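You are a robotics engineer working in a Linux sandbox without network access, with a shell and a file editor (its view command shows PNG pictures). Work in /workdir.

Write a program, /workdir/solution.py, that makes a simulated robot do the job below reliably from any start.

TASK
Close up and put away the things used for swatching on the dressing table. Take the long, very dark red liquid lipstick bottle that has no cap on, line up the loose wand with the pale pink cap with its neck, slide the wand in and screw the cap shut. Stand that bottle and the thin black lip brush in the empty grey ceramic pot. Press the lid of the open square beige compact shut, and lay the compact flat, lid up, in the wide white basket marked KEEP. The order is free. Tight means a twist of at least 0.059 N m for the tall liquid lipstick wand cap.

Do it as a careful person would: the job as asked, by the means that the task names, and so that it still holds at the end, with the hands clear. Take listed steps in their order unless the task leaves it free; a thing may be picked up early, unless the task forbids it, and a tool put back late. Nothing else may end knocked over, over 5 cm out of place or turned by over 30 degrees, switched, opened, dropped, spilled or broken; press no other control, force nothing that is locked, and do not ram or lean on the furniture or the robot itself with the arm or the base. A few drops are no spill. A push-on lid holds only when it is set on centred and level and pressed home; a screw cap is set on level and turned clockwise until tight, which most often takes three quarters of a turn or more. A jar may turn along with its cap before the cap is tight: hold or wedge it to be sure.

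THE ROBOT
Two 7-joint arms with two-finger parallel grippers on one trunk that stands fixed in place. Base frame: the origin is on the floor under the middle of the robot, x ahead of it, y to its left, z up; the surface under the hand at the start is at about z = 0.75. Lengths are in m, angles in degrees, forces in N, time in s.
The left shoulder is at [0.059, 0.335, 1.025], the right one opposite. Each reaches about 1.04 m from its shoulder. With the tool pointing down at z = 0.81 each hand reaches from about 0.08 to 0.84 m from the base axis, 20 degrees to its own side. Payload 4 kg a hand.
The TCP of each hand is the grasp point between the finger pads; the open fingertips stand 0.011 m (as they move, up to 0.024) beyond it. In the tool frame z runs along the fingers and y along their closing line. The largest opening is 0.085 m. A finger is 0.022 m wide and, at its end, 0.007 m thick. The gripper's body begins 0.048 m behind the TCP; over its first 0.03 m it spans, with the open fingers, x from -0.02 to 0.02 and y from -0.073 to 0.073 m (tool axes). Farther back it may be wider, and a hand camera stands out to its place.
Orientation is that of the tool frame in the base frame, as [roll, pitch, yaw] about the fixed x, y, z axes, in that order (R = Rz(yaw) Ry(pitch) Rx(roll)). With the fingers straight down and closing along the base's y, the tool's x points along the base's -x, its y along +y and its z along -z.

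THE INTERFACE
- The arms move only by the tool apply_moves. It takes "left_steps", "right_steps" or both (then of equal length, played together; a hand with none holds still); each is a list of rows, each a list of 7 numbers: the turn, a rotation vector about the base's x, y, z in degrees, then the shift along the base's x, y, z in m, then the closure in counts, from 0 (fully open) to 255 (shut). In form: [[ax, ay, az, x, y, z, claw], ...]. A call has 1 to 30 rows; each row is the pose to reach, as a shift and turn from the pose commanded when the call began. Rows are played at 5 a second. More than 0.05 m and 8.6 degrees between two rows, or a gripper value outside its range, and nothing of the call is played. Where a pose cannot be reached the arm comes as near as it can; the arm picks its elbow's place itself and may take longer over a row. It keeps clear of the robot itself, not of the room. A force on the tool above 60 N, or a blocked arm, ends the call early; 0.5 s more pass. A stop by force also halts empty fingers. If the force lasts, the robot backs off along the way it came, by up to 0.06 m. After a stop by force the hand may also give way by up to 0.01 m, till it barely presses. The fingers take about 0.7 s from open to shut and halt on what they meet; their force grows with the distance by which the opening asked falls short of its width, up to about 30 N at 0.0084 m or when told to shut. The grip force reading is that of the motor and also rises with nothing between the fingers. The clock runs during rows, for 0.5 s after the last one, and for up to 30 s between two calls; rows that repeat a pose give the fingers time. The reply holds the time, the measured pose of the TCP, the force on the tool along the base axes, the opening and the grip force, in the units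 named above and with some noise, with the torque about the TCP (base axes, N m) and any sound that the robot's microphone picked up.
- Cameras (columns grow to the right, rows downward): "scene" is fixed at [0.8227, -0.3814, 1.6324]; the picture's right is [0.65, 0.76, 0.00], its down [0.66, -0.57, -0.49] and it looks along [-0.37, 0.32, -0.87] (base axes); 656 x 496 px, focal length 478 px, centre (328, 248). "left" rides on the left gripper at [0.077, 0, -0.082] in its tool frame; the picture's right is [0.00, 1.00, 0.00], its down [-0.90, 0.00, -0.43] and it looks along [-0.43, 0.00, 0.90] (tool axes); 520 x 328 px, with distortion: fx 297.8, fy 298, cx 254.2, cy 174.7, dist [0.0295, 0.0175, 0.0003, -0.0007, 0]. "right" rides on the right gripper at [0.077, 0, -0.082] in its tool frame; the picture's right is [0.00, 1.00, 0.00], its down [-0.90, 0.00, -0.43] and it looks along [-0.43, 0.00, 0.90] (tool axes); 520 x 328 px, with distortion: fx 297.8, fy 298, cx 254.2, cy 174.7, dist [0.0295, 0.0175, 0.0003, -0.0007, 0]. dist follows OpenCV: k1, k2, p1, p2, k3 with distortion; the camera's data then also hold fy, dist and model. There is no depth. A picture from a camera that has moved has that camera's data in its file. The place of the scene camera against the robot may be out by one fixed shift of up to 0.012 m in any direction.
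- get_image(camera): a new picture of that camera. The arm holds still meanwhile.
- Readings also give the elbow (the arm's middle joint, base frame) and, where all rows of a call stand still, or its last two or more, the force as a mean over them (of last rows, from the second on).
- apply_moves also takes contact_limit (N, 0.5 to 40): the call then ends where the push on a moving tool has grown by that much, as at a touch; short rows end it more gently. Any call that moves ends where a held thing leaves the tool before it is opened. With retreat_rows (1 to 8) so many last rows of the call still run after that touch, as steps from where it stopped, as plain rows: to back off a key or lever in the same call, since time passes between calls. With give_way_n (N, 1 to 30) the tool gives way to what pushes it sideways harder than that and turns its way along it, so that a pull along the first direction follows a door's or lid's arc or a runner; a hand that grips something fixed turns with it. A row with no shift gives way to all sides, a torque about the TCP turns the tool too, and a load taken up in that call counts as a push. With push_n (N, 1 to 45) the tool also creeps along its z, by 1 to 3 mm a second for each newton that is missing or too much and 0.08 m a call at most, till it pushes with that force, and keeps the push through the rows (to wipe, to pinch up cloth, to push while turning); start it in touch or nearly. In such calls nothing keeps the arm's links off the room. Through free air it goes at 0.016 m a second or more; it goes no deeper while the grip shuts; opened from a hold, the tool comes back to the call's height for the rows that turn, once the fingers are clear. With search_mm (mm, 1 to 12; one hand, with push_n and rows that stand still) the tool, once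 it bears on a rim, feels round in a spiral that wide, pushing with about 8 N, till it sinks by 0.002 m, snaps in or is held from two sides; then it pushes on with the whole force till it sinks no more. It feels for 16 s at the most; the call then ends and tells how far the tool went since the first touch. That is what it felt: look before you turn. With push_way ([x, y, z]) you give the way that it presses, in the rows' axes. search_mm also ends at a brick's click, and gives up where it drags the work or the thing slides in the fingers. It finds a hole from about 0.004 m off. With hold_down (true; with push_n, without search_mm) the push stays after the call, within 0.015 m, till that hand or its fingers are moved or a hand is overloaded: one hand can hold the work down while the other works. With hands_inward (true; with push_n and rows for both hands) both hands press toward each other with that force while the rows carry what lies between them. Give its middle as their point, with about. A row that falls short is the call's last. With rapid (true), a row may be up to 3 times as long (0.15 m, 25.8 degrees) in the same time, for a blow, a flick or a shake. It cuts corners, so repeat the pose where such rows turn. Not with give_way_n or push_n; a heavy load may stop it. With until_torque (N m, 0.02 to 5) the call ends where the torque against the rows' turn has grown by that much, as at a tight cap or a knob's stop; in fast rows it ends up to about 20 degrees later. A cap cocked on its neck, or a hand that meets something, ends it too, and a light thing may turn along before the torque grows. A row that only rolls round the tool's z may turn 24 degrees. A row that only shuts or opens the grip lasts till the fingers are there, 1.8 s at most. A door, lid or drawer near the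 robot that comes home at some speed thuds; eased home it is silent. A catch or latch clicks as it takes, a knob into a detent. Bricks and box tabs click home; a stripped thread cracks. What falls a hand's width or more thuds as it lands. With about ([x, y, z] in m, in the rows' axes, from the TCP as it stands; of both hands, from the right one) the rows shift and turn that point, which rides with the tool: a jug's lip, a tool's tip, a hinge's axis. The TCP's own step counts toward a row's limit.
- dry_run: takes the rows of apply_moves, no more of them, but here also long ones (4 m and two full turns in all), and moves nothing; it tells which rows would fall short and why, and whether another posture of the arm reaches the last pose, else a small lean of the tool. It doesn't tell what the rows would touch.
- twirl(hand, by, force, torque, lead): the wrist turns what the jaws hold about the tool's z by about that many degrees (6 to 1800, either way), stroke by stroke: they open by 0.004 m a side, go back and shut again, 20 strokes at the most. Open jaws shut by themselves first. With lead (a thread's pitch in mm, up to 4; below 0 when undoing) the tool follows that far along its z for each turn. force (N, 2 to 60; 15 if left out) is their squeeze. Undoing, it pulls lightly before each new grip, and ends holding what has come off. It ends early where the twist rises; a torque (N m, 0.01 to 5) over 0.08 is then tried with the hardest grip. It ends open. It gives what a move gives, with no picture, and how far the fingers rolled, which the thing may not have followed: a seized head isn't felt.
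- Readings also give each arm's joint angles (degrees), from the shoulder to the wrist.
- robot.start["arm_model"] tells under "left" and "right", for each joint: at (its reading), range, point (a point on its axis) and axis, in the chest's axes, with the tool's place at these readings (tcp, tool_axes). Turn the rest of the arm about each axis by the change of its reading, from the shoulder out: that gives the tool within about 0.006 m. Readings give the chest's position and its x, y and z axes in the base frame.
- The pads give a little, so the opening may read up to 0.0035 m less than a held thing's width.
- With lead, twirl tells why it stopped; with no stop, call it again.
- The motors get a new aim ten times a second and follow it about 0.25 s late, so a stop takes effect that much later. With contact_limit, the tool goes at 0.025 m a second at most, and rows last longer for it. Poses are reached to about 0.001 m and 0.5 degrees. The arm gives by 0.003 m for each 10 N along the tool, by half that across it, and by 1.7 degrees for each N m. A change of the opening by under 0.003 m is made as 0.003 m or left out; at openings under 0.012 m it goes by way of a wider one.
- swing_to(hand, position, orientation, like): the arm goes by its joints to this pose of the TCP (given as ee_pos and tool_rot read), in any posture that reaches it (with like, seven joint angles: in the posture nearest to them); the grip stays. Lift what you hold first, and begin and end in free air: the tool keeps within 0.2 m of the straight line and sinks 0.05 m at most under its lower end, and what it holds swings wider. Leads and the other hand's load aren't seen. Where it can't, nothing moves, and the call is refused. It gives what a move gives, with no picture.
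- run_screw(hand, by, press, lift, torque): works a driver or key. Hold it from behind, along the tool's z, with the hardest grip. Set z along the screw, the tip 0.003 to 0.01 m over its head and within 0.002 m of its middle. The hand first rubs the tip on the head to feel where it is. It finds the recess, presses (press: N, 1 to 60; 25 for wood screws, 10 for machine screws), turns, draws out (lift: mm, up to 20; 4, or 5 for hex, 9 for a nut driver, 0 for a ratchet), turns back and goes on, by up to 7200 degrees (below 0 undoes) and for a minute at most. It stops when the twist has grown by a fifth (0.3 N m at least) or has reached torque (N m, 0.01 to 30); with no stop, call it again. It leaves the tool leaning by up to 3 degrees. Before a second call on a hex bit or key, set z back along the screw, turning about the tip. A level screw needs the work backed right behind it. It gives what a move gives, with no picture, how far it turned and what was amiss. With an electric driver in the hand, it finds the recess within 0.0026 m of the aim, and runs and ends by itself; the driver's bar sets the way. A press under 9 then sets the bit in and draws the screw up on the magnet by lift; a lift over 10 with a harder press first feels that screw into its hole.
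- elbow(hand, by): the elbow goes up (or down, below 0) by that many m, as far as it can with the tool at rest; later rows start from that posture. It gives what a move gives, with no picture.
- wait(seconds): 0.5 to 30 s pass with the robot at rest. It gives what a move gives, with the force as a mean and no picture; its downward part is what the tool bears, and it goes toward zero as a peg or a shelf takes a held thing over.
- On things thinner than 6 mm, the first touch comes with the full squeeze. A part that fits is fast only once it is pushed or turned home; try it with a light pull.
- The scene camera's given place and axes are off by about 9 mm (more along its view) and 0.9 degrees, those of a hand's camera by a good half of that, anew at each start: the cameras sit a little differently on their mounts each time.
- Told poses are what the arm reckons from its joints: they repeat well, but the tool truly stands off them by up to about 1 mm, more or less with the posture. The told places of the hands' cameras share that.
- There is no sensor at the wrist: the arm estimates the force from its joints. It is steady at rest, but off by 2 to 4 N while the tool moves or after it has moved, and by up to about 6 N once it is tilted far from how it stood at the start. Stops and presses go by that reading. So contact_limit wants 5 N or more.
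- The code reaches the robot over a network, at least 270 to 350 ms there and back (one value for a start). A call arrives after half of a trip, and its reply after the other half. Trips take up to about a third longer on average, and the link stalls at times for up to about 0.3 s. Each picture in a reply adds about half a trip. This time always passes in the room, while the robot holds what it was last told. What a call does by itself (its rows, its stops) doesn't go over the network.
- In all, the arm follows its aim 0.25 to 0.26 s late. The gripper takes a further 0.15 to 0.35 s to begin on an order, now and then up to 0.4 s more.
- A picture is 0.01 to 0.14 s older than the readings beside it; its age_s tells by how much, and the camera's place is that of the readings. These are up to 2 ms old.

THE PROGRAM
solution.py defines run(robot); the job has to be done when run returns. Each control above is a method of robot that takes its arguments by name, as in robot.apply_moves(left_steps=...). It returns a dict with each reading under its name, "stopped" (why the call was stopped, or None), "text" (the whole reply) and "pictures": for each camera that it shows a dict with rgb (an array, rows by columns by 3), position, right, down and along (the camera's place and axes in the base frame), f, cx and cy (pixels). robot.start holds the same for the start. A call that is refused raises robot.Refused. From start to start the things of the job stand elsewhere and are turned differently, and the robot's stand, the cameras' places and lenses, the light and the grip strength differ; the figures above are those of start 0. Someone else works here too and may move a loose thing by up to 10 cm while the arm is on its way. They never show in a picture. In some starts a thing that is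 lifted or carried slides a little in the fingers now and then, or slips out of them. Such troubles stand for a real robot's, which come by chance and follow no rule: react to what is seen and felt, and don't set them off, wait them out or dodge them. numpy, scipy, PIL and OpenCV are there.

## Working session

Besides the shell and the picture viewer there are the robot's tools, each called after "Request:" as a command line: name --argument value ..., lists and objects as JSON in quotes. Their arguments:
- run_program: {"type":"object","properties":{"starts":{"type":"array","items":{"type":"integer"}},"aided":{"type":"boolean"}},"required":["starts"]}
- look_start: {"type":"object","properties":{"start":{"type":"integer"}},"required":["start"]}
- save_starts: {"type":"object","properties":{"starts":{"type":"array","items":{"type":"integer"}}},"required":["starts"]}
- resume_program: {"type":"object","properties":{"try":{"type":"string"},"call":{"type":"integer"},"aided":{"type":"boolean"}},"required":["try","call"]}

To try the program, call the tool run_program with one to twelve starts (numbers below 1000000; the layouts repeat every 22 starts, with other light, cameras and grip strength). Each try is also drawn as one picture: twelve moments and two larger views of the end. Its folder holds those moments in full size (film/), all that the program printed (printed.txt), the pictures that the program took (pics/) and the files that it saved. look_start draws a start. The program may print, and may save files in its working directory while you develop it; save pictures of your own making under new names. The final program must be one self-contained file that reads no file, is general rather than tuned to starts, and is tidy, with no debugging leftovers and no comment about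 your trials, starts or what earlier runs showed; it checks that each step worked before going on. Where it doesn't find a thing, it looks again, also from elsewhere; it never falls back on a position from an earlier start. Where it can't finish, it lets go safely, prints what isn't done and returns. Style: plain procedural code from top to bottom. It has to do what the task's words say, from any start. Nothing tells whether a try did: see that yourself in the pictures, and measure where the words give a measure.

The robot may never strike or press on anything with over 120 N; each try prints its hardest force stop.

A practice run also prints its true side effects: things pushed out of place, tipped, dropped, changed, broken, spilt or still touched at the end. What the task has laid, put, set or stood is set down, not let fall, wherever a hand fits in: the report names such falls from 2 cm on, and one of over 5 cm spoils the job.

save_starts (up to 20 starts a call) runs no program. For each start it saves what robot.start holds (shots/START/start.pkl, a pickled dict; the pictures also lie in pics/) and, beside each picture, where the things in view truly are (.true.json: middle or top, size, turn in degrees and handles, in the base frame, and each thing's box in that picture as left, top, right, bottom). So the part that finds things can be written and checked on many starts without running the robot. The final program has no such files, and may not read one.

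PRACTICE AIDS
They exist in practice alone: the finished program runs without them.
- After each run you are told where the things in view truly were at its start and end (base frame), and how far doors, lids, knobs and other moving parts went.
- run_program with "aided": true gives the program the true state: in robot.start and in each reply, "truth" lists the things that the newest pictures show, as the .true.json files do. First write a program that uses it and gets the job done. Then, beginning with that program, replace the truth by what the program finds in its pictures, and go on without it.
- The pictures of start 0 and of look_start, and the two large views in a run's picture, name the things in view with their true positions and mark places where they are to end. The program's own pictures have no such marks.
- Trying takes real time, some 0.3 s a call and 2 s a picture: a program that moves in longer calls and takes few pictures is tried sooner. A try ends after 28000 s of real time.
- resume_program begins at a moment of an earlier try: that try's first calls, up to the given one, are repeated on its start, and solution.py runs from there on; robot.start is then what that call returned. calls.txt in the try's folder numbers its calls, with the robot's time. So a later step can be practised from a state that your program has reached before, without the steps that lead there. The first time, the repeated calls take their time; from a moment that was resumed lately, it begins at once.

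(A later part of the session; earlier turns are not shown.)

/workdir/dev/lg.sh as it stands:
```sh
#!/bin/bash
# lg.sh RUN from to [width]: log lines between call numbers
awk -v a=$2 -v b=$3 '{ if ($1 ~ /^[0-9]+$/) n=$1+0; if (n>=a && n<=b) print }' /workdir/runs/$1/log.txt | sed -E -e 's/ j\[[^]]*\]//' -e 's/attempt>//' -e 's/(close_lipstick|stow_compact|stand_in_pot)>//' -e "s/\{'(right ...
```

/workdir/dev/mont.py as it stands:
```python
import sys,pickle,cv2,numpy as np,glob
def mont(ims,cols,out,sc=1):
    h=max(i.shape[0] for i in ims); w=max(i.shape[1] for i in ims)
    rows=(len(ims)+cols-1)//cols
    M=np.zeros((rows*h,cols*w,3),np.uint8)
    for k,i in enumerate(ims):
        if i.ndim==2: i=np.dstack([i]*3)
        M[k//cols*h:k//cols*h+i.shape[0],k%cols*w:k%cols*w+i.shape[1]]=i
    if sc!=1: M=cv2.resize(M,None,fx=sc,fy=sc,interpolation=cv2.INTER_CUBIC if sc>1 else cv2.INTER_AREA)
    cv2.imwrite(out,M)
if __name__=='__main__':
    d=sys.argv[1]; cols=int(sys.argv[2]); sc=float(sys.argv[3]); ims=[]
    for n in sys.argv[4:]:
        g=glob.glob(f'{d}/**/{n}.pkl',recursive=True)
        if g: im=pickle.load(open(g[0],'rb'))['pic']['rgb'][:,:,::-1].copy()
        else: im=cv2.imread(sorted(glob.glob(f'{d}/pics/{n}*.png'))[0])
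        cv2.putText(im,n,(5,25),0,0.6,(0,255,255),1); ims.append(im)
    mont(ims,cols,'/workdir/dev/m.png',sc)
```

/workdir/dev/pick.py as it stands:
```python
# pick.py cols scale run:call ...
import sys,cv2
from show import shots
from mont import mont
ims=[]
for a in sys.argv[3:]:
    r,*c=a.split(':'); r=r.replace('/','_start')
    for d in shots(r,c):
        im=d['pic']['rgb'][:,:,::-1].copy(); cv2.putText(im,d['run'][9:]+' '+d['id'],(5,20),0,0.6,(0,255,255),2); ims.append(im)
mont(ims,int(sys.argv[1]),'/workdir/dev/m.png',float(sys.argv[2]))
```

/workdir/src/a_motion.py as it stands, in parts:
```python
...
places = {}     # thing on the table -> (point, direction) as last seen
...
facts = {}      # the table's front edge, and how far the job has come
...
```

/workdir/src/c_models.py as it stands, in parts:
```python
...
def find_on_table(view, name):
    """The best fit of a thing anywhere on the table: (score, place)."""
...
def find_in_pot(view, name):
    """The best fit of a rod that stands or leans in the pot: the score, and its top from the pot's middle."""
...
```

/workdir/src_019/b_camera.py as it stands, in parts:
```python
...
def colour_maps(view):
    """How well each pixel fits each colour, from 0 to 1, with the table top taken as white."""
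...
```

View /workdir/dev/m.png

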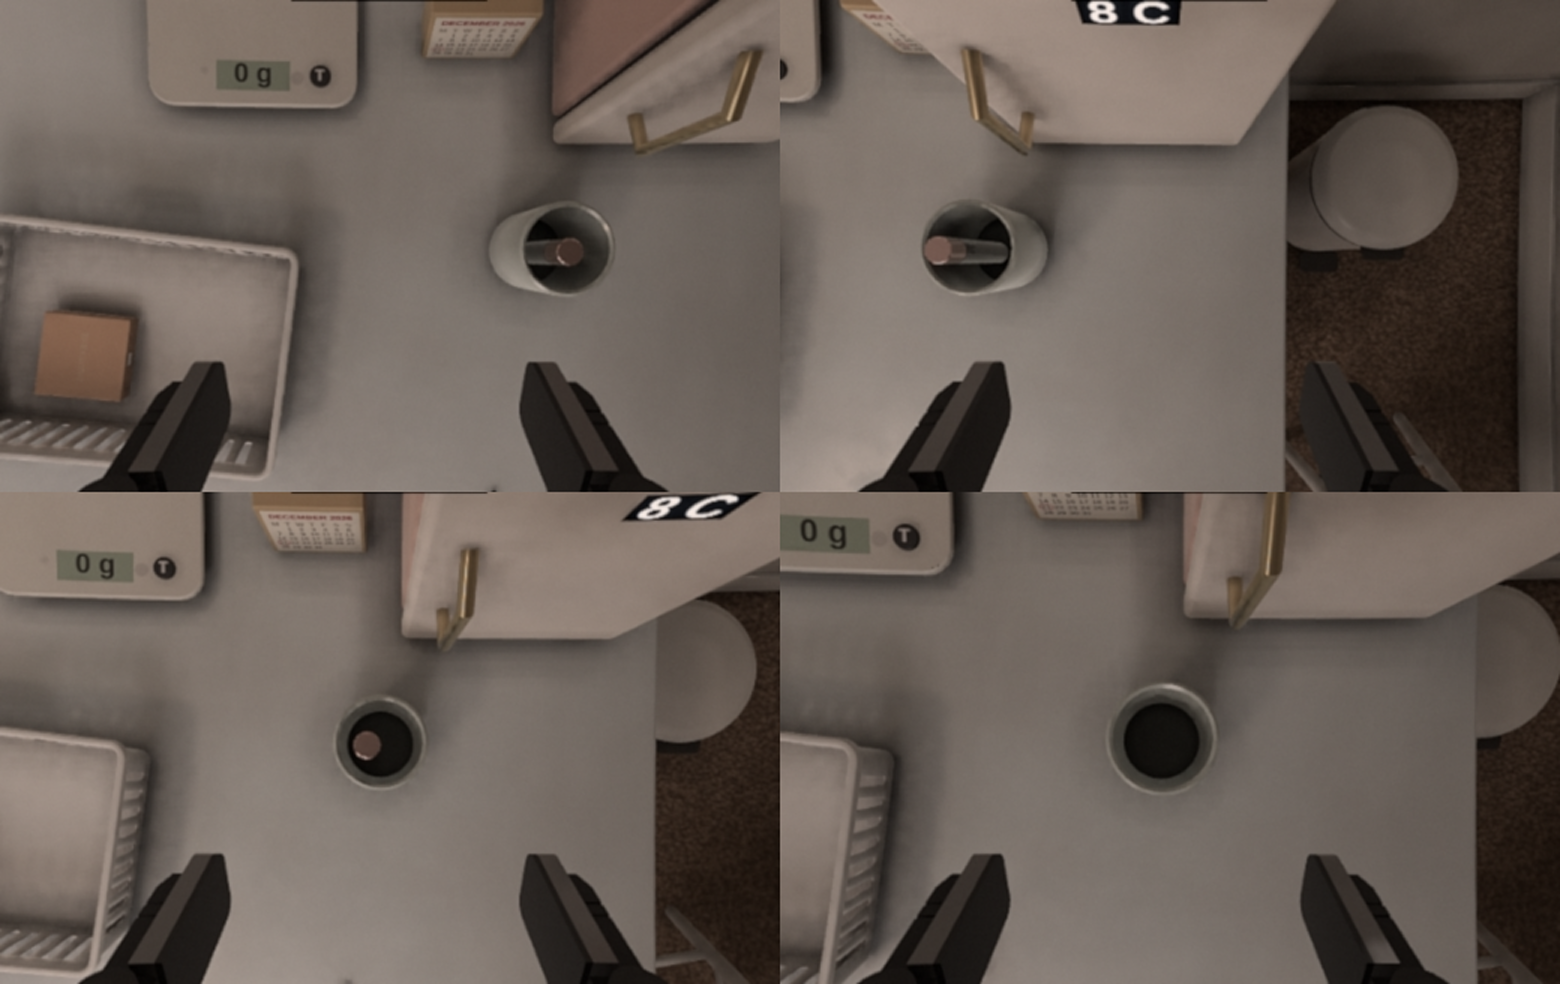

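```bash
cd /workdir/dev; cat vis.py show.py | head -80; cat > t15.py <<'E'
from vis import *
import json
def load(run,n,hand='right'):
    j=json.load(open(f'/workdir/runs/{run}/pics/{n}_{hand}.json')); rgb=cv2.imread(f'/workdir/runs/{run}/pics/{n}_{hand}.png')[:,:,::-1].copy()
    v=dict(j,rgb=rgb,position=np.array(j['position']),axes=np.column_stack([j['right'],j['down'],j['along']])); v['colours']=colour_maps(v); return v
if __name__=='__main__':
    facts['edge']=.405
    v=load('023_start160',166); s,p=find_on_table(v,'pot'); places['pot']=p; print(s,p)
    for n in (195,197,199):
        v=load('023_start160',n); print(n,find_in_pot(v,'capped bottle'))
E
python3 t15.py; time python3 t13.py '02[0-2]_*' 0 1
```

```text
from common import *
from show import shots
from mont import mont
import glob,os,time,sys
for f in sorted(glob.glob('/workdir/src/[abcd]_*.py')): exec(open(f).read())
_MF='/workdir/dev/mounts.pkl'
_M=pickle.load(open(_MF,'rb')) if os.path.exists(_MF) else {}
def run_mounts(run):
    if run not in _M:
        _M[run]={}
        for h in SIDE:
            sh=[]
            for d in shots(run):
                if d['cam']==h and len(sh)<2:
                    readings.update(d['S']); sh.append((in_tool_frame(h,d['pic']),d['S'][h+'_grip_width']))
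            _M[run][h]=find_mount(sh)
        pickle.dump(_M,open(_MF,'wb'))
    return _M[run]
def view_of(d):
    facts.update(d.get('facts') or {'edge':d['T']['tall liquid lipstick']['centre'][0]-.076 if '012' in d['run'] else .358})
    mounts.update(d['mounts'] if len(d.get('mounts',{}))==2 else run_mounts(d['run'])); readings.update(d['S'])
    return make_view(d['cam'],d['pic'])
def draw(im,v,pts,col=(0,0,255),sc=1,r=1):
    for q in project(v,np.asarray(pts).reshape(-1,3)):
        if abs(q).max()<5000: cv2.circle(im,tuple(np.round((q+.5)*sc-.5).astype(int)),r,col,-1)
def big(v,sc): return cv2.resize(np.ascontiguousarray(v['rgb'][:,:,::-1]),None,fx=sc,fy=sc,interpolation=cv2.INTER_CUBIC)
import sys,pickle,glob,cv2
from mont import mont
def shots(pat,tag=None):
    for f in sorted(glob.glob(f'/workdir/runs/{pat}/**/v[0-9]*.pkl',recursive=True)):
        d=pickle.load(open(f,'rb')); d['file']=f; d['run']=f.split('/')[3]; d['id']=f.split('/')[-1][1:-4]
        if tag is None or any(t==d['tag'] or (t.isdigit() and int(t)==int(d['id'][:3])) or (t.startswith('@') and t[1:] in d['stack']) for t in tag): yield d
if __name__=='__main__':
    ims=[]
    for d in shots(sys.argv[1],sys.argv[4:] or None):
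        im=d['pic']['rgb'][:,:,::-1].copy(); cv2.putText(im,d['run'][9:]+' '+d['id']+' '+d['tag'],(5,20),0,0.6,(0,255,255),2); ims.append(im)
    mont(ims,int(sys.argv[2]),'/workdir/dev/m.png',float(sys.argv[3]))
0.6374592109361004 (array([ 0.7305, -0.304 ,  0.75  ]), array([0.99862219, 0.05247589, 0.        ]))
195 (np.float64(0.7563325177680476), array([-0.00294584,  0.01483341,  0.10985721]))
197 (np.float64(0.8426740361220375), array([-0.0032931 ,  0.00087767,  0.10912784]))
199 (np.float64(0.5355321295683666), array([-0.0037116 ,  0.00800785,  0.10777968]))
('capped bottle', True) 43 [(0.82, '22/145:390'), (0.83, '22/145:393'), (0.87, '20/113:216'), (0.87, '22/145:395'), (0.88, '20/113:170'), (0.88, '20/113:220'), (0.9, '20/114:219')]
('brush', False) 104 [(0.73, '21/2:082'), (0.7, '20/119:184'), (0.68, '22/151:340'), (0.64, '20/122:175'), (0.62, '20/130:191'), (0.62, '20/113:170'), (0.61, '20/116:157')]
('brush', True) 34 [(0.8, '22/145:395'), (0.87, '22/145:393'), (0.88, '22/145:390'), (0.95, '20/121:302'), (0.97, '20/127:245'), (0.98, '20/119:235'), (0.98, '20/121:306')]
('capped bottle', False) 95 [(0.68, '22/143:573'), (0.51, '22/142:566'), (0.46, '22/149:820'), (0.45, '22/148:349'), (0.15, '21/2:082'), (0.08, '22/147:361'), (0.08, '21/2:084')]
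real	0m53.255s
user	0m45.801s
sys	0m6.702s
```

```bash
cd /workdir; dev/lg.sh 022_start145 56 76 200; echo; dev/lg.sh 022_start143 38 80 170
```

```text
 56 t120 l take>feel p[.6181,.0493,.7706] F[-.9,-.6,1.0] w.0851/.0 
 57 t122 l take>feel p[.6197,.0494,.7654] F[-.4,-.6,2.8] w.0825/.3 STOP:F7 cmp((.616,.048,.757),-100.0,0) bas((.652,.024,.778),83.0,0)
 58 t124 l take>feel p[.6196,.0494,.7654] F[-.6,.5,2.3] w.0825/.5 STOP:F4 
 = feel (.,left,[.6183,.0498,.7617],.) -> .0037 
 59 t125 l take p[.6171,.0507,.7708] F[-1.2,-.4,.3] w.0825/.0 
 60 t127 l take>set_fingers p[.6177,.0503,.7718] F[-.8,-.2,-.2] w.068/34.6 cmp((.616,.049,.757),-101.0,0)
 = take (.,left,compact,(0,1,0)) -> True 
 61 t128 l lay>carry>rise p[.6175,.0502,.7888] F[.6,-.1,-1.6] w.068/34.5 cmp((.616,.049,.774),-101.0,0)
 62 t130 l lay>carry><genexpr> p[.6338,.0689,.788] F[-1.2,-.2,-.6] w.068/34.5 cmp((.632,.068,.773),-97.0,1)
 63 t131 l lay>feel p[.634,.0692,.7833] F[.5,-1.2,-.4] w.068/35.2 cmp((.633,.068,.768),-97.0,0)
 64 t135 l lay>feel p[.6332,.0693,.7711] F[-.4,.6,.0] w.068/34.5 STOP:INJ compact stow_compact>lay cmp((.632,.069,.757),-97.0,0)
 = feel (.,left,[.6336,.0692,.7738],.) -> -.0027 
 65 t136 l lay p[.633,.0693,.7721] F[.9,1.5,-.5] w.068/34.2 cmp((.632,.069,.758),-97.0,0)
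 66 t138 l lay>release>set_fingers p[.633,.0692,.7721] F[.9,1.4,-.5] w.0792/.1 cmp((.632,.069,.757),-97.0,0)
 67 t140 l lay p[.6331,.07,.8321] F[.0,-.7,-1.5] w.0792/.0 
 = lay (.,left,([.6342,.0691,.752],[.9931,-.1172,.0])) -> True 
 68 t141 l seen_in_basket>look_down>travel>rise p[.6329,.0696,.8803] F[-.8,1.2,-.1] w.0851/.0 
 69 t143 l seen_in_basket>look_down>travel p[.6142,.0274,1.0631] F[-1.1,1.0,.5] w.0851/.1 
 70 PIC left seen_in_basket>look_down 
 = stow_compact (.) -> True 
 71 t148 l free_hands>park>travel p[.4202,.3795,.9997] F[.1,-.7,-.4] w.0851/.0 
 72 t151 l LOC>travel p[.3994,.0493,.9239] F[-.4,.5,-.7] w.0851/.0 
 73 PIC left LOC 
 = best_of (.,(capped bottle,bottle)) -> (.9935,([.4817,.0499,.7585],[-1.0,-.0037,.0]),bottle) 
 74 t154 l lay_ready>LOC>travel p[.4505,.191,.9229] F[-.6,.3,1.2] w.0851/.1 
 75 PIC left lay_ready>LOC 
 = best_of (.,(wand)) -> (.9919,([.4385,.19,.7585],[1.0,.0,.0]),wand) 
 76 t157 l lay_ready>take>travel p[.45,.1893,.8796] F[.1,-.3,.4] w.0319/.1 

 38 t92 l take>feel p[.3448,.0215,.7599] F[-.4,2.0,2.1] w.0851/.1 STOP:F9 
 = feel (.,left,[.344,.0218,.7617],.) -> -.0018 
 39 t93 l take p[.3426,.0219,.766] F[-2.6,.8,.5] w.0851/.2 
 40 t95 l take>set_fingers p[.3427,.0217,.7668] F[-1.9,1.3,.8] w.068/23.2 cmp((.344,.021,.754),87.0,0)
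 = take (.,left,compact,(0,1,0)) -> True 
 41 t97 l lay>carry>rise p[.3429,.0217,.8433] F[-3.0,1.7,-1.7] w.068/24.1 cmp((.344,.021,.831),87.0,0)
 42 t105 l lay>carry><genexpr> p[.6186,.0705,.8441] F[.0,.3,.1] w.0/18.7 STOP:INJ compact stow_compact>lay cmp((.622,.071,.757),-180.0,0)
 = lay (.,left,([.6184,.0703,.752],[.9997,.0232,.0])) -> False 
 = stow_compact (.) -> False 
 43 t107 l free_hands>release>set_fingers p[.6186,.0705,.8441] F[.0,.3,.1] w.0787/.0 
 44 t108 l free_hands>park>travel>rise p[.6187,.0708,.879] F[-1.0,1.0,-.6] w.0787/.0 
 45 t111 l free_hands>park>travel p[.4193,.3797,1.0011] F[-1.8,2.1,-.4] w.0787/.0 
 46 t114 l LOC>travel p[.5842,.0701,.923] F[-.9,4.1,.9] w.0848/.0 
 47 PIC left LOC 
 = best_of (.,(compact,open compact)) -> (1.0000,([.6218,.0703,.75],[1.0,.0,.0]),compact) 
 48 t116 l look_down>travel p[.5868,.0707,.9226] F[-.4,3.1,-.6] w.0848/.1 
 49 PIC left look_down 
 = fit_near (.,compact,([.6218,.0703,.75],[1.0,.0,.0])) -> (1.0000,([.622,.0703,.75],[1.0,.0037,.0]))
 = still_there (.,compact) -> True 
 50 t118 l LOC>travel p[.5858,.0507,1.0631] F[-.6,2.5,-1.3] w.0848/.0 
 51 PIC left LOC 
 = best_of (.,(basket)) -> (.9866,([.6373,.0501,.75],[-.0231,.9997,.0]),basket) 
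 = compact_plan () -> (left,0,([.622,.0703,.75],[1.0,.0037,.0]),([.6169,.0696,.752],[.9997,.0231,.0])) 
 52 t121 l take>travel p[.6235,.0706,.8809] F[-1.2,1.5,.7] w.0848/.0 
 53 t122 l take>travel p[.6211,.0706,.8208] F[-2.8,1.3,.2] w.0848/.1 
 54 PIC left take 
 = fit_near (.,compact,([.622,.0703,.75],[1.0,.0037,.0])) -> (.8259,([.619,.07,.75],[1.0,.0075,.0]))
 = still_there (.,compact) -> True 
 55 t125 l take p[.6193,.0697,.7914] F[-1.3,-.2,-.3] w.0848/.1 
 56 t127 l take>feel p[.6188,.0695,.7712] F[-1.1,2.8,-.4] w.0848/.1 
 57 t130 l take>feel p[.6198,.0702,.7638] F[-1.3,1.5,2.4] w.0829/1.0 STOP:F8 cmp((.623,.07,.757),-180.0,0) bas((.641,.049,.778),-89.0,0)
 = feel (.,left,[.619,.07,.7617],.) -> .0021 
 58 t131 l take p[.6183,.07,.769] F[-.5,.3,-.7] w.0823/.0 cmp((.622,.07,.757),-180.0,0)
 59 t133 l take>set_fingers p[.6183,.0701,.7687] F[-.9,.6,.3] w.068/23.7 bas((.641,.05,.778),-89.0,0)
 = take (.,left,compact,(0,1,0)) -> True 
 60 t135 l lay>carry>rise p[.6184,.0702,.7859] F[-.7,1.7,.1] w.068/24.1 cmp((.622,.07,.774),-180.0,0)
 61 t136 l lay>carry><genexpr> p[.6159,.07,.7855] F[-2.0,1.1,.0] w.068/24.0 cmp((.62,.07,.774),-179.0,0)
 62 t137 l lay>feel p[.616,.0689,.7797] F[-1.6,1.6,.2] w.068/24.1 cmp((.62,.069,.767),-179.0,0)
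 63 t140 l lay>feel p[.6166,.0693,.769] F[.2,1.1,.7] w.068/23.5 STOP:F9 cmp((.621,.07,.757),-179.0,0) bas((.641,.049,.778),-89.0,0)
 = feel (.,left,[.6162,.0696,.7707],.) -> -.0017 
 64 t141 l lay p[.6158,.0693,.7698] F[-1.8,2.1,.1] w.068/23.9 cmp((.62,.07,.758),-179.0,0)
 65 t143 l lay>release>set_fingers p[.6159,.0693,.7699] F[-1.9,2.1,.5] w.0792/.0 cmp((.62,.07,.757),-179.0,0)
 66 t144 l lay p[.6161,.0693,.8298] F[-2.9,.2,-.1] w.0792/.1 
 = lay (.,left,([.6169,.0696,.752],[.9997,.0231,.0])) -> True 
 67 t146 l seen_in_basket>look_down>travel>rise p[.6163,.0697,.8799] F[-.6,1.9,-.3] w.0851/.0 
 68 t148 l seen_in_basket>look_down>travel p[.5864,.0505,1.063] F[-1.0,2.7,.8] w.0851/.0 
 69 PIC left seen_in_basket>look_down 
 = stow_compact (.) -> True 
 70 t152 l free_hands>park>travel p[.4209,.3791,1.0002] F[-2.4,.2,-.4] w.0851/.0 
 71 t156 l LOC>travel p[.35,.1018,.9227] F[-1.5,3.1,-1.0] w.0851/.1 
 72 PIC left LOC 
 = best_of (.,(capped bottle,bottle)) -> (.9986,([.4315,.0998,.7585],[-1.0,.0,.0]),bottle) 
 73 t159 l lay_ready>LOC>travel p[.4005,.239,.9241] F[-1.6,1.6,.4] w.0851/.1 
 74 PIC left lay_ready>LOC 
 = best_of (.,(wand)) -> (.9927,([.3878,.2392,.7585],[1.0,.0037,.0]),wand) 
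 75 t162 l lay_ready>take>travel p[.3998,.2385,.8795] F[-1.1,.3,-.9] w.0325/.2 
 76 t164 l lay_ready>take>travel p[.3999,.2386,.8337] F[-1.0,.7,-.4] w.0325/.1 
 77 PIC left lay_ready>take 
 = fit_near (.,wand,([.3878,.2392,.7585],[1.0,.0037,.0])) -> (.9427,([.3873,.2395,.7585],[1.0,.0,.0]))
 = still_there (.,wand) -> True 
 78 t166 l lay_ready>take p[.3989,.2393,.8035] F[-2.7,1.2,-1.3] w.0325/.0 
 79 t168 l lay_ready>take>feel p[.3997,.2397,.7825] F[-1.0,.5,.1] w.0325/.1 
 80 t171 l lay_ready>take>feel p[.3994,.2393,.773] F[-1.1,.6,1.5] w.0325/.1 STOP:F7 
 = feel (.,left,[.3993,.2395,.7734],.) -> -.0004 
```

```bash
cd /workdir; grep -H "INJ compact" runs/022*/log.txt | sed -E 's/ j\[[^]]*\]//; s/F\[[^]]*\]//; s/\{.*\}//; s/runs\///; s/attempt>stow_compact>//; s/  +/ /g' | cut -c1-200; echo; echo natural; grep -H "stow_compact>lay" runs/0[12]*/log.txt | grep STOP | grep -v INJ | grep -v "force on the tool" | sed -E 's/ j\[[^]]*\]//; s/F\[[^]]*\]//; s/\{.*\}//; s/runs\///; s/attempt>stow_compact>//; s/  +/ /g' | cut -c1-220; ls runs/022_start140 | grep -v pkl
```

```text
022_start140/log.txt: 42 t87 l lay>carry><genexpr> p[0.4742,-0.2081,0.8453] w0.0/19.1 STOP:INJ compact stow_compact>lay cmp((0.472,-0.212,0.754),1.0,0)
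022_start140/log.txt: 62 t130 l lay>carry><genexpr> p[0.5224,-0.0903,0.8476] w0.0/20.7 STOP:INJ compact stow_compact>lay cmp((0.501,-0.132,0.754),8.0,0)
022_start141/log.txt: 44 t99 l lay>carry><genexpr> p[0.5195,0.0511,0.8439] w0.0/18.7 STOP:INJ compact stow_compact>lay cmp((0.472,0.03,0.754),-103.0,0)
022_start141/log.txt: 64 t134 l lay>carry>rise p[0.4708,0.0297,0.8437] w0.0/18.6 STOP:INJ compact stow_compact>lay cmp((0.472,0.029,0.754),-101.0,0)
022_start142/log.txt: 42 t103 l lay>carry><genexpr> p[0.5376,0.0369,0.8441] w0.0/31.8 STOP:INJ compact stow_compact>lay cmp((0.495,0.003,0.754),-23.0,0)
022_start142/log.txt: 64 t145 l lay>carry><genexpr> p[0.6105,0.093,0.8383] w0.0/32.2 STOP:INJ compact stow_compact>lay cmp((0.604,0.09,0.757),125.0,0) bas((0.643,0.118,0.778),-178.0,0)
022_start143/log.txt: 42 t105 l lay>carry><genexpr> p[0.6186,0.0705,0.8441] w0.0/18.7 STOP:INJ compact stow_compact>lay cmp((0.622,0.071,0.757),-180.0,0)
022_start144/log.txt: 42 t99 l lay>carry><genexpr> p[0.5432,0.0424,0.8442] w0.0/27.9 STOP:INJ compact stow_compact>lay cmp((0.522,-0.108,0.754),-175.0,0)
022_start144/log.txt: 63 t140 l lay>carry><genexpr> p[0.5964,0.1167,0.8432] w0.0/28.3 STOP:INJ compact stow_compact>lay cmp((0.588,0.09,0.757),105.0,0)
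022_start145/log.txt: 42 t95 l lay>carry><genexpr> p[0.6338,0.0663,0.8453] w0.0/28.0 STOP:INJ compact stow_compact>lay cmp((0.615,0.048,0.757),-100.0,0)
022_start145/log.txt: 64 t135 l lay>feel p[0.6332,0.0693,0.7711] w0.068/34.5 STOP:INJ compact stow_compact>lay cmp((0.632,0.069,0.757),-97.0,0)
022_start147/log.txt: 42 t96 l lay>carry><genexpr> p[0.5642,0.0531,0.8441] w0.0/34.7 STOP:INJ compact stow_compact>lay cmp((0.514,0.024,0.754),66.0,0)
022_start147/log.txt: 63 t137 l lay>carry><genexpr> p[0.6784,0.1415,0.8446] w0.0/35.0 STOP:INJ compact stow_compact>lay cmp((0.673,0.132,0.757),-113.0,0) bas((0.694,0.1,0.778),-90.0,0)
022_start148/log.txt: 42 t99 r lay>feel p[0.6268,0.0091,0.8022] w0.0/30.4 STOP:INJ compact stow_compact>lay cmp((0.627,0.01,0.757),1.0,0)
022_start148/log.txt: 63 t146 l lay>carry><genexpr> p[0.6274,0.0537,0.7979] w0.0/32.1 STOP:INJ compact stow_compact>lay cmp((0.629,0.042,0.757),107.0,0)
022_start149/log.txt: 42 t97 l lay>carry><genexpr> p[0.6051,0.0462,0.8449] w0.0/29.6 STOP:INJ compact stow_compact>lay cmp((0.524,0.055,0.784),129.0,90)
022_start151/log.txt: 41 t99 l lay>carry>rise p[0.4,0.0665,0.8439] w0.0/20.7 STOP:INJ compact stow_compact>lay cmp((0.403,0.066,0.754),-97.0,0)
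022_start151/log.txt: 60 t139 l lay>carry><genexpr> p[0.484,0.0975,0.8443] w0.0/20.9 STOP:INJ compact stow_compact>lay cmp((0.452,0.084,0.754),-79.0,0)

natural
015_start18/log.txt: 39 t95 l lay>travel>rise p[0.6526,-0.1261,0.8596] w0.0/15.3 STOP:stopped in row 5 (left hand): the held thing left the tool; cmp((0.651,-0.129,0.754),105.0,0)
016_start77/log.txt: 40 t96 l lay>travel p[0.422,0.0363,0.8427] w0.0/1.4 STOP:stopped in row 5 (left hand): the held thing left the tool; cmp((0.382,0.024,0.754),101.0,0)
016_start77/log.txt: 57 t127 l lay>travel>rise p[0.3817,0.0261,0.843] w0.0073/1.8 STOP:stopped in row 4 (left hand): the held thing left the tool; cmp((0.377,0.032,0.754),84.0,0)
017_start78/log.txt: 40 t94 l lay>travel p[0.4852,-0.0377,0.8435] w0.0332/1.3 STOP:stopped in row 4 (left hand): the held thing left the tool; cmp((0.47,-0.055,0.754),147.0,0)
018_start99/log.txt: 94 t197 r lay>travel>rise p[0.4349,0.0028,0.8458] w0.046/2.0 STOP:stopped in row 4 (right hand): the held thing left the tool; cmp((0.435,-0.002,0.754),90.0,0)
018_start99/log.txt:125 t258 r lay>travel>rise p[0.4231,-0.0499,0.8463] w0.0571/0.1 STOP:stopped in row 4 (right hand): the held thing left the tool; cmp((0.417,-0.045,0.754),62.0,0)
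020_start121/log.txt: 51 t114 l lay>carry><genexpr> p[0.4924,0.0102,0.8444] w0.0564/1.5 STOP:stopped in row 6 (left hand): the held thing left the tool; cmp((0.473,-0.003,0.754),105.0,0)
calls.txt
film
film.png
log.txt
pics
printed.txt
solution.py
```

```bash
cd /workdir; dev/lg.sh 022_start148 150 180 170 | grep -v "park\|LOC>travel"; echo; dev/lg.sh 022_start142 292 312 170 | grep -v "park\|LOC>travel"; echo;  dev/lg.sh 022_start143 205 222 170 | grep -v "park\|LOC>travel"
```

```text
150 t306 l take>set_fingers p[.427,.174,.7768] F[1.3,1.3,.8] w.0166/43.7 
 = take (.,left,wand,(.0100,1,40)) -> True 
151 t307 l present>carry>rise p[.4277,.1739,.7905] F[.7,.6,-1.0] w.0166/43.9 wand((.465,.197,.772),-60.0,90)
152 t311 l present>carry><genexpr> p[.3971,-.0372,.8197] F[.1,-.1,-2.0] w.0152/1.5 wand((.4,-.064,.785),-120.0,123)
153 t312 l present p[.3963,-.0377,.8231] F[.3,-.3,-2.7] w.0/35.1 STOP:stopped in row 1 (left hand): the held thing left the tool; wand((.317,-.007,.759),-120.0,90)
 = close_lipstick (.) -> False 
154 t313 l free_hands>release>set_fingers p[.3963,-.0377,.8233] F[-.1,-.5,-2.5] w.0281/.0 
 = free_place (bottle,.) -> ([.485,-.2398,.7585],[-.5,.866,.0]) 
158 t326 r free_hands>lay_aside>lay>carry><genexpr> p[.4629,-.2007,.79] F[-1.4,.4,.6] w.0166/43.9 bot((.462,-.198,.774),-150.0,90)
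159 t327 r free_hands>lay_aside>lay>feel p[.4618,-.2007,.7829] F[-2.2,1.7,1.7] w.0166/43.3 bot((.461,-.198,.767),-151.0,90)
160 t330 r free_hands>lay_aside>lay>feel p[.4622,-.2009,.7745] F[-.6,1.7,1.4] w.0166/43.6 STOP:F8 bot((.462,-.199,.759),-155.0,90)
 = feel (.,right,[.4624,-.2007,.7745],.) -> -.0000 
161 t331 r free_hands>lay_aside>lay p[.4621,-.2007,.7756] F[-.6,2.2,.7] w.0166/43.3 bot((.461,-.199,.76),-155.0,91)
162 t332 r free_hands>lay_aside>lay>release>set_fingers p[.4622,-.2007,.7757] F[-.7,2.2,.9] w.0281/.0 bot((.461,-.199,.759),-150.0,90)
163 t334 r free_hands>lay_aside>lay p[.4618,-.2007,.8357] F[-.9,.0,.7] w.0281/.1 
 = lay (.,right,([.485,-.2398,.7585],[-.5,.866,.0])) -> True 
168 PIC right LOC 
 = best_of (.,(capped bottle,bottle)) -> (.9912,([.4845,-.2411,.7585],[-.5,.866,.0]),bottle) 
170 PIC right lay_ready>LOC 
 = best_of (.,(wand)) -> (.7811,([.3582,-.0314,.7585],[-.8687,.4954,.0]),wand) 
172 PIC right lay_ready>LOC 
 = best_of (.,(wand)) -> (.6951,([.3594,-.0309,.7585],[-.8818,.4716,.0]),wand) 
173 t351 r lay_ready>locate>look_down>travel p[.3469,.0002,1.0433] F[.3,2.1,-1.1] w.0851/.1 
174 PIC right lay_ready>locate>look_down 
 = best_of (.,(wand)) -> (.5796,([.3599,-.0317,.7585],[-.8824,.4705,.0]),wand) 
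175 t354 r lay_ready>locate>look_down>travel p[.5477,-.0001,1.0426] F[-.5,1.4,1.2] w.0851/.1 
176 PIC right lay_ready>locate>look_down 
 = best_of (.,(wand)) -> (.4550,([.5859,.2503,.7585],[-.2731,-.962,.0]),wand) 
177 t358 r lay_ready>locate>look_down>travel p[.3459,-.2501,1.0436] F[-1.2,.0,2.8] w.0851/.0 
178 PIC right lay_ready>locate>look_down 
 = best_of (.,(wand)) -> (.4806,([.3093,-.2753,.7585],[.9966,-.0824,.0]),wand) 
179 t361 r lay_ready>locate>look_down>travel p[.5477,-.2497,1.0429] F[-.5,1.5,.6] w.0851/.1 
180 PIC right lay_ready>locate>look_down 
 = best_of (.,(wand)) -> (.5374,([.7627,-.404,.7585],[.876,-.4823,.0]),wand) 

292 t676 r carry_to_pot><genexpr> p[.5948,-.2646,.9578] F[-.1,-1.8,-1.3] w.0168/40.0 bot((.611,-.274,.9),49.0,0) wand((.611,-.274,.914),-142.0,0)
293 PIC right look>photograph 
 = fit_hold (right,(.),foot of capped bottle) -> (.9960,.0026) ([.068,-.0007,.08],[-.773,.0019,-.6343]) err[-.8,-.3,.3]
 = fit_near (.,pot,([.6883,-.2597,.75],[.9992,.0387,.0])) -> (.7137,([.6903,-.2602,.75],[.9976,.0687,.0]))
 = still_there (.,pot) -> True 
294 t680 r lower_into_pot p[.6564,-.2472,.9578] F[-1.1,-1.2,.1] w.0/32.2 STOP:INJ capped bottle lower_into_pot bot((.634,-.266,.796),49.0,0) wand((.634,-.266,.809),-142.0
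295 t682 r lower_into_pot p[.5791,-.2605,.959] F[1.4,-.6,-1.4] w.0/31.9 
 = lower_into_pot (.,capped bottle,[-.866,.5,.0]) -> False 
 = stand_in_pot (.,capped bottle) -> False 
296 t683 r free_hands>release>set_fingers p[.5792,-.2607,.9587] F[1.4,-.9,-1.8] w.028/.0 
300 PIC right LOC 
 = best_of (.,(pot)) -> (.9374,([.689,-.2597,.75],[.9994,-.035,.0]),pot) 
302 PIC right lay_ready>LOC 
 = best_of (.,(capped bottle)) -> (.5535,([.5212,-.4627,.7585],[-.6728,-.7398,.0]),capped bottle) 
303 t698 r lay_ready>locate>look_down>travel p[.5942,-.2499,1.0433] F[-.3,-2.1,-2.2] w.0852/.1 
304 PIC right lay_ready>locate>look_down 
 = best_of (.,(capped bottle)) -> (.5595,([.5438,-.4657,.7585],[-.809,-.5878,.0]),capped bottle) 
305 t701 r lay_ready>locate>look_down>travel p[.3945,-.2507,1.0424] F[-.3,-1.6,.1] w.0852/.0 
306 PIC right lay_ready>locate>look_down 
 = best_of (.,(capped bottle)) -> (.6090,([.3621,-.1316,.7585],[-.6306,.7761,.0]),capped bottle) 
307 t705 r lay_ready>locate>look_down>travel p[.5959,.0,1.0441] F[-1.1,-2.8,-1.2] w.0852/.0 
308 PIC right lay_ready>locate>look_down 
 = best_of (.,(capped bottle)) -> (.5635,([.6378,-.238,.7585],[-.019,-.9998,.0]),capped bottle) 
309 t708 r lay_ready>locate>look_down>travel p[.3949,.0009,1.0418] F[-.5,-2.4,.3] w.0852/.1 
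310 PIC right lay_ready>locate>look_down 
 = best_of (.,(capped bottle)) -> (.5644,([.3671,-.3085,.7585],[-.9903,-.139,.0]),capped bottle) 
312 t714 l lay_ready>locate>look_down>travel p[.595,.2494,1.0434] F[-1.2,-.3,-1.8] w.0852/.1 

205 t480 r carry_to_pot><genexpr> p[.454,-.0944,.8789] F[-.5,-.1,-.9] w.0171/23.9 bot((.468,-.107,.822),-141.0,1) wand((.468,-.107,.835),-43.0,1)
206 t484 r carry_to_pot><genexpr> p[.4773,-.2907,.8794] F[.4,2.4,-1.6] w.0171/23.3 bot((.492,-.303,.823),-141.0,1) wand((.492,-.303,.836),-42.0,1)
207 t489 r carry_to_pot><genexpr> p[.4779,-.2906,.9584] F[.2,2.5,-1.6] w.0/20.3 STOP:INJ capped bottle carry_to_pot bot((.491,-.303,.796),-143.0,0) wand((.491,-.303,.809)
 = stand_in_pot (.,capped bottle) -> False 
208 t490 r free_hands>release>set_fingers p[.4779,-.2906,.9584] F[.3,2.5,-1.7] w.028/.2 
212 PIC right LOC 
 = best_of (.,(pot)) -> (.9676,([.5698,-.3032,.75],[.9982,-.06,.0]),pot) 
214 PIC right lay_ready>LOC 
 = best_of (.,(capped bottle)) -> (.5595,([.3814,-.2435,.7585],[-.9636,.2674,.0]),capped bottle) 
215 t505 r lay_ready>locate>look_down>travel p[.346,-.2498,1.0438] F[.4,-.5,-.2] w.0851/.1 
216 PIC right lay_ready>locate>look_down 
 = best_of (.,(capped bottle)) -> (.6030,([.5926,.0258,.7585],[.0375,.9993,.0]),capped bottle) 
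217 t508 r lay_ready>locate>look_down>travel p[.548,-.2508,1.042] F[-1.2,2.2,-3.1] w.0851/.0 
218 PIC right lay_ready>locate>look_down 
 = best_of (.,(capped bottle)) -> (.5229,([.5946,.0207,.7585],[-.0843,.9964,.0]),capped bottle) 
219 t512 r lay_ready>locate>look_down>travel p[.3462,.0007,1.0432] F[-.1,.7,-2.0] w.0851/.0 
220 PIC right lay_ready>locate>look_down 
 = best_of (.,(capped bottle)) -> (.6158,([.3107,-.2594,.7585],[-.3292,-.9443,.0]),capped bottle) 
221 t516 r lay_ready>locate>look_down>travel p[.5467,-.0001,1.0435] F[.7,.6,-1.9] w.0851/.1 
222 PIC right lay_ready>locate>look_down 
 = best_of (.,(capped bottle)) -> (.5894,([.4906,-.3008,.7585],[-.1881,-.9822,.0]),capped bottle) 
```

```bash
cd /workdir/dev; python3 pick.py 2 1.4 022/148:170:172 022/142:302 022/143:214; cd ..; dev/lg.sh 022_start147 124 160 170 | grep -v "park\|LOC>travel"
```

```text
124 t244 r present>carry>rise p[.4359,.0983,.7904] F[-.1,.2,-1.6] w.0167/43.0 bot((.434,.099,.774),-90.0,90)
125 t249 r present>carry><genexpr> p[.5717,-.1351,.7972] F[-3.9,3.0,1.0] w.0167/43.0 bot((.574,-.121,.789),-146.0,70)
126 t252 r present p[.5714,-.1349,.813] F[-3.6,1.6,2.9] w.0/32.5 STOP:INJ bottle present bot((.619,-.036,.759),63.0,90)
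 = close_lipstick (.) -> False 
127 t254 r free_hands>release>set_fingers p[.5714,-.1349,.813] F[-3.5,1.7,2.9] w.0281/.1 
133 PIC right LOC 
 = best_of (.,(capped bottle,bottle)) -> (.9959,([.6606,-.0578,.7585],[-.8933,.4494,.0]),bottle) 
135 PIC right LOC 
 = best_of (.,(capped bottle,bottle)) -> (.9832,([.6606,-.0583,.7585],[-.8897,.4566,.0]),bottle) 
138 PIC left lay_ready>LOC 
 = best_of (.,(wand)) -> (.9813,([.4951,.2938,.7585],[.4935,-.8698,.0]),wand) 
 = lay_ready (.,wand,left,(.0100,1,40),.1800) -> True 
140 PIC left lay_ready>LOC 
 = best_of (.,(bottle)) -> (.9742,([.6628,-.0581,.7585],[-.8871,.4616,.0]),bottle) 
142 t291 r lay_ready>take>travel p[.6226,-.0368,.8796] F[.2,.5,1.6] w.0319/.0 
143 t292 r lay_ready>take>travel p[.6228,-.0379,.8337] F[-.3,1.8,1.3] w.0319/.0 
144 PIC right lay_ready>take 
 = fit_near (.,bottle,([.6628,-.0581,.7585],[-.8871,.4616,.0])) -> (.9468,([.6607,-.0579,.7585],[-.8972,.4416,.0]))
 = still_there (.,bottle) -> True 
145 t294 r lay_ready>take p[.6238,-.0373,.8281] F[.1,1.1,.8] w.0319/.1 STOP:F1 bas((.695,.099,.778),-90.0,0)
 = take (.,right,bottle,(.0450,1,0)) -> False 
 = lay_ready (.,bottle,right,(.0450,1,0)) -> False 
 = close_lipstick (.) -> False 
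149 PIC right LOC 
 = best_of (.,(capped bottle,bottle)) -> (.9893,([.6606,-.0581,.7585],[-.8897,.4566,.0]),bottle) 
152 PIC left lay_ready>LOC 
 = best_of (.,(wand)) -> (.9893,([.4951,.294,.7585],[.4935,-.8698,.0]),wand) 
 = lay_ready (.,wand,left,(.0100,1,40),.1800) -> True 
154 PIC left lay_ready>LOC 
 = best_of (.,(bottle)) -> (.9848,([.6632,-.0587,.7585],[-.8853,.465,.0]),bottle) 
156 t323 r lay_ready>take>travel p[.6228,-.0394,.8815] F[.8,1.2,.1] w.0319/.1 
157 t325 r lay_ready>take>travel p[.6235,-.0367,.8324] F[.5,-.2,-.8] w.0319/.1 
158 PIC right lay_ready>take 
 = fit_near (.,bottle,([.6632,-.0587,.7585],[-.8853,.465,.0])) -> (.6373,([.6577,-.0573,.7585],[-.8847,.4661,.0]))
 = still_there (.,bottle) -> True 
159 t327 r lay_ready>take p[.6227,-.0352,.828] F[1.3,.6,1.1] w.0319/.0 STOP:F1 cmp((.672,.142,.757),-90.0,0) bas((.694,.099,.778),-90.0,0)
 = take (.,right,bottle,(.0450,-1,0)) -> False 
 = lay_ready (.,bottle,right,(.0450,1,0)) -> False 
 = close_lipstick (.) -> False 
```

View /workdir/dev/m.png

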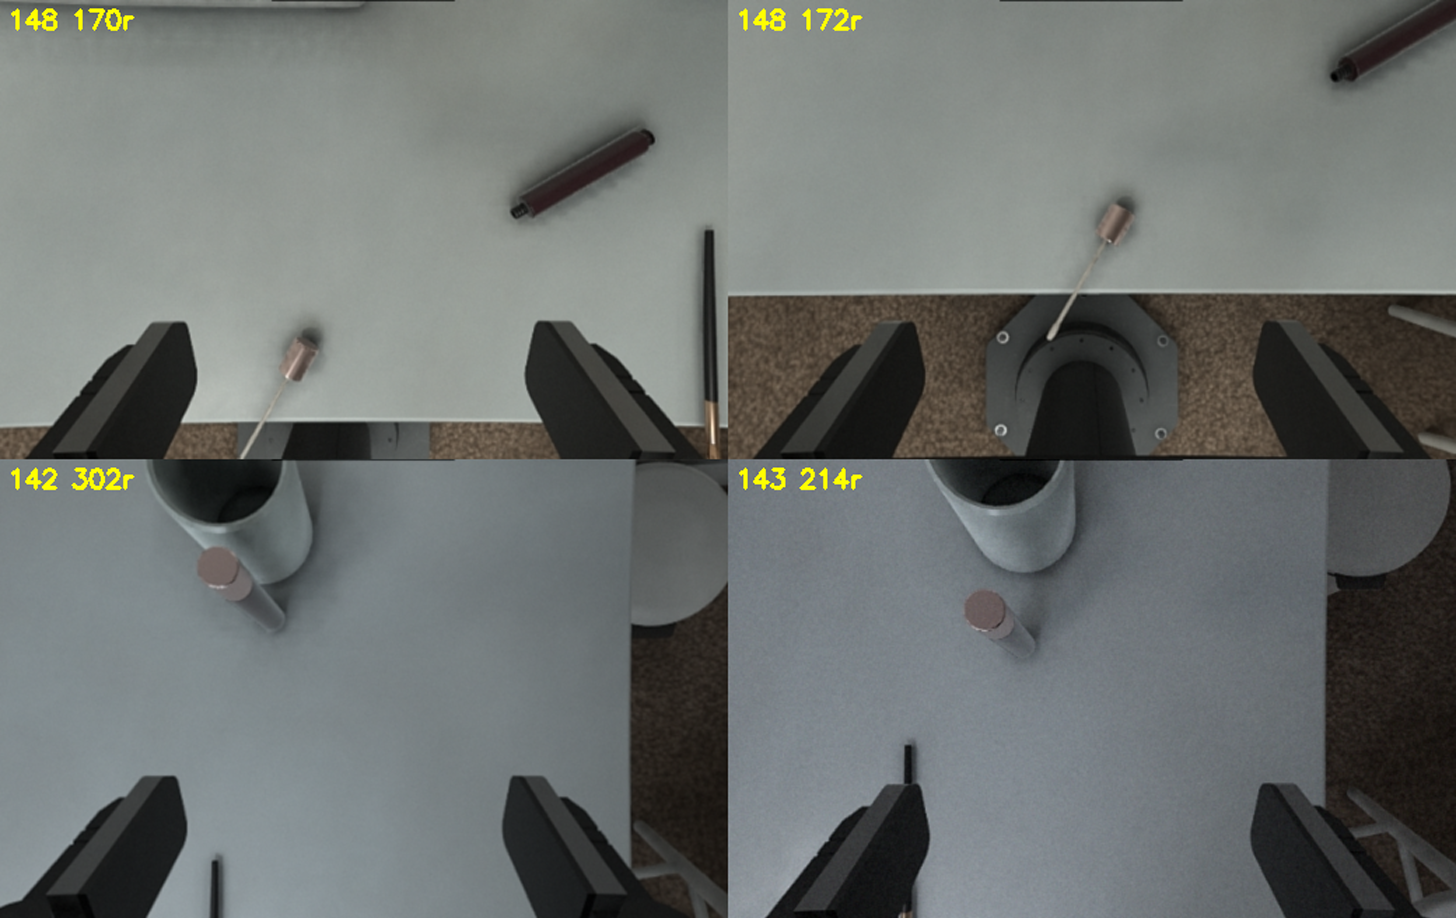

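```bash
cd /workdir; for n in pot basket wand brush; do echo -n "$n: "; grep -B1 -h "best_of (.,($n))" runs/0{17,18,19,20,21,22}*/log.txt | grep -A1 "confirm" | grep -o "> ([0-9.]*" | tr -d '> (' | sort -n | awk '{a[NR]=$1} END {print NR, a[1], a[int(NR*.02)+1], a[int(NR*.05)], a[int(NR*.1)], a[int(NR*.2)], a[int(NR/2)]}'; done; grep -h "fit_near (.,pot" runs/0{19,20,21,22}*/log.txt | grep -o "> ([0-9.]*" | tr -d '> (' | sort -n | head -12 | tr '\n' ' '; cat dev/t10.py dev/t4.py; nproc
```

```text
pot: 182 0.8587 0.8740 0.8789 0.9021 0.9273 0.9526
basket: 102 0.6300 0.8568 0.8628 0.8922 0.9163 0.9665
wand: 84 0.5232 0.6815 0.7811 0.9607 0.9791 0.9880
brush: 105 0.4285 0.4734 0.5607 0.6764 0.9315 0.9926
0.6981 0.7079 0.7084 0.7137 0.7263 0.7392 0.7396 0.7503 0.7602 0.7641 0.7642 0.7685 # scores of confirm / hover views at the true thing: t10.py RUNGLOB name
from vis import *
from multiprocessing import Pool
import re
def wanted(run,name):
    ids=[];n=0
    for l in open(f'/workdir/runs/{run}/log.txt'):
        m=re.match(r'\s*(\d+) (PIC)?',l)
        if m: n=int(m[1]); st=l
        if ('= best_of' in l and 'confirm' in st and re.search(r'\(\.,\('+name+r'[,)]',l)) : ids.append((n,'conf'))
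        if f'= fit_near (.,{name},' in l: ids.append((n,'near'))
    return ids
def job(a):
    run,n,kind,name=a
    f=glob.glob(f'/workdir/runs/{run}/v{n:03d}?.pkl')[0]; d=pickle.load(open(f,'rb')); d['run']=run
    v=view_of(d); P=true_places(d['T'])
    sc,pl=find_on_table(v,name) if kind=='conf' else fit_near(v,name,d['places'][name])
    tn={'capped bottle':'bottle'}.get(name,name)
    e=np.linalg.norm((pl[0]-P[tn][0])[:2])*1000 if pl is not None and tn in P else 99
    return run[1:3]+'/'+run[9:],n,kind,sc,e
if __name__=='__main__':
  for name in sys.argv[2].split(','):
    A=[(r.split('/')[-1],n,k,name) for r in sorted(glob.glob('/workdir/runs/'+sys.argv[1])) for n,k in wanted(r.split('/')[-1],name)]
    R=Pool(2).map(job,A)
    for k in ('conf','near'):
        r=[x for x in R if x[2]==k and x[4]<15]; o=[x for x in R if x[2]==k and x[4]>=15]
        if r: print(name,k,len(r),'score',np.percentile([x[3] for x in r],[0,10,50]).round(2),'err',np.percentile([x[4] for x in r],[50,90,100]).round(1),'low',[f'{x[0]}:{x[1]} {x[3]:.2f}' for x in sorted(r,key=lambda x:x[3])[:4]],'\n    other',[f'{x[0]}:{x[1]} {x[3]:.2f} e{x[4]:.0f}' for x in sorted(o,key=lambda x:-x[3])[:5]])
from vis import *
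from multiprocessing import Pool
def mid(n,p): return p[0]+p[1]*LENGTH.get(n,0)/2
def job(a):
    f,names=a; d=pickle.load(open(f,'rb')); d['run']=f.split('/')[3]; d['id']=f.split('/')[-1][1:-4]
    v=view_of(d); T=dict(pickle.load(open(sorted(glob.glob(os.path.dirname(f)+'/v*.pkl'))[-1],'rb'))['T']); T.update(d['T']); P=true_places(T); out=[]
    for n in names:
        t=time.time(); sc,pl=find_on_table(v,n); t=time.time()-t; vis=0; e=a=999
        if n in P:
            places.update(P); vis=np.isfinite(sample(v['colours']['any'],project(v,outline(n,P[n])))).mean()
            if pl is not None:
                e=np.linalg.norm(mid(n,pl)-mid(n,P[n]))*1000; a=angle_between(pl[1],P[n][1]); per={'basket':180,'compact':90,'pot':1e-9}.get(n,360); a=abs((a+per/2)%per-per/2)
        out.append((n,d['run'][9:],d['id'],vis,sc,e,a,t))
    return out
if __name__=='__main__':
    names=sys.argv[2].split(',') if len(sys.argv)>2 and sys.argv[2] else list(MODELS)
    D=[d for d in shots(sys.argv[1],sys.argv[3:] or None)]
    for r in {d['run'] for d in D}: run_mounts(r)
    R=sum(Pool(2).map(job,[(d['file'],names) for d in D]),[])
    for n in names:
        r=[x for x in R if x[0]==n]; good=[x for x in r if x[5]<10 and x[6]<8]; bad=[x for x in r if x not in good]
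        full=[x for x in good if x[3]>.93]
        print(f'== {n}: good {len(good)} full {len(full)} time {np.mean([x[7] for x in r]):.2f}/{max(x[7] for x in r):.2f}', end=' ')
        if full: print('score',np.percentile([x[4] for x in full],[0,10,50,100]).round(2),'err',np.percentile([x[5] for x in full],[50,100]).round(1),'ang',np.percentile([x[6] for x in full],[50,100]).round(1),'lowest',[x[1:3] for x in sorted(full,key=lambda x:x[4])[:3]],end='')
        f=lambda x:f'{x[1]}/{x[2]} v{x[3]:.1f} s{x[4]:.2f} e{x[5]:.0f} a{x[6]:.0f}'
        print('\n   missed:',[f(x) for x in bad if x[3]>.85][:8]); print('   false:',[f(x) for x in sorted(bad,key=lambda x:-x[4])[:5]])
2
```

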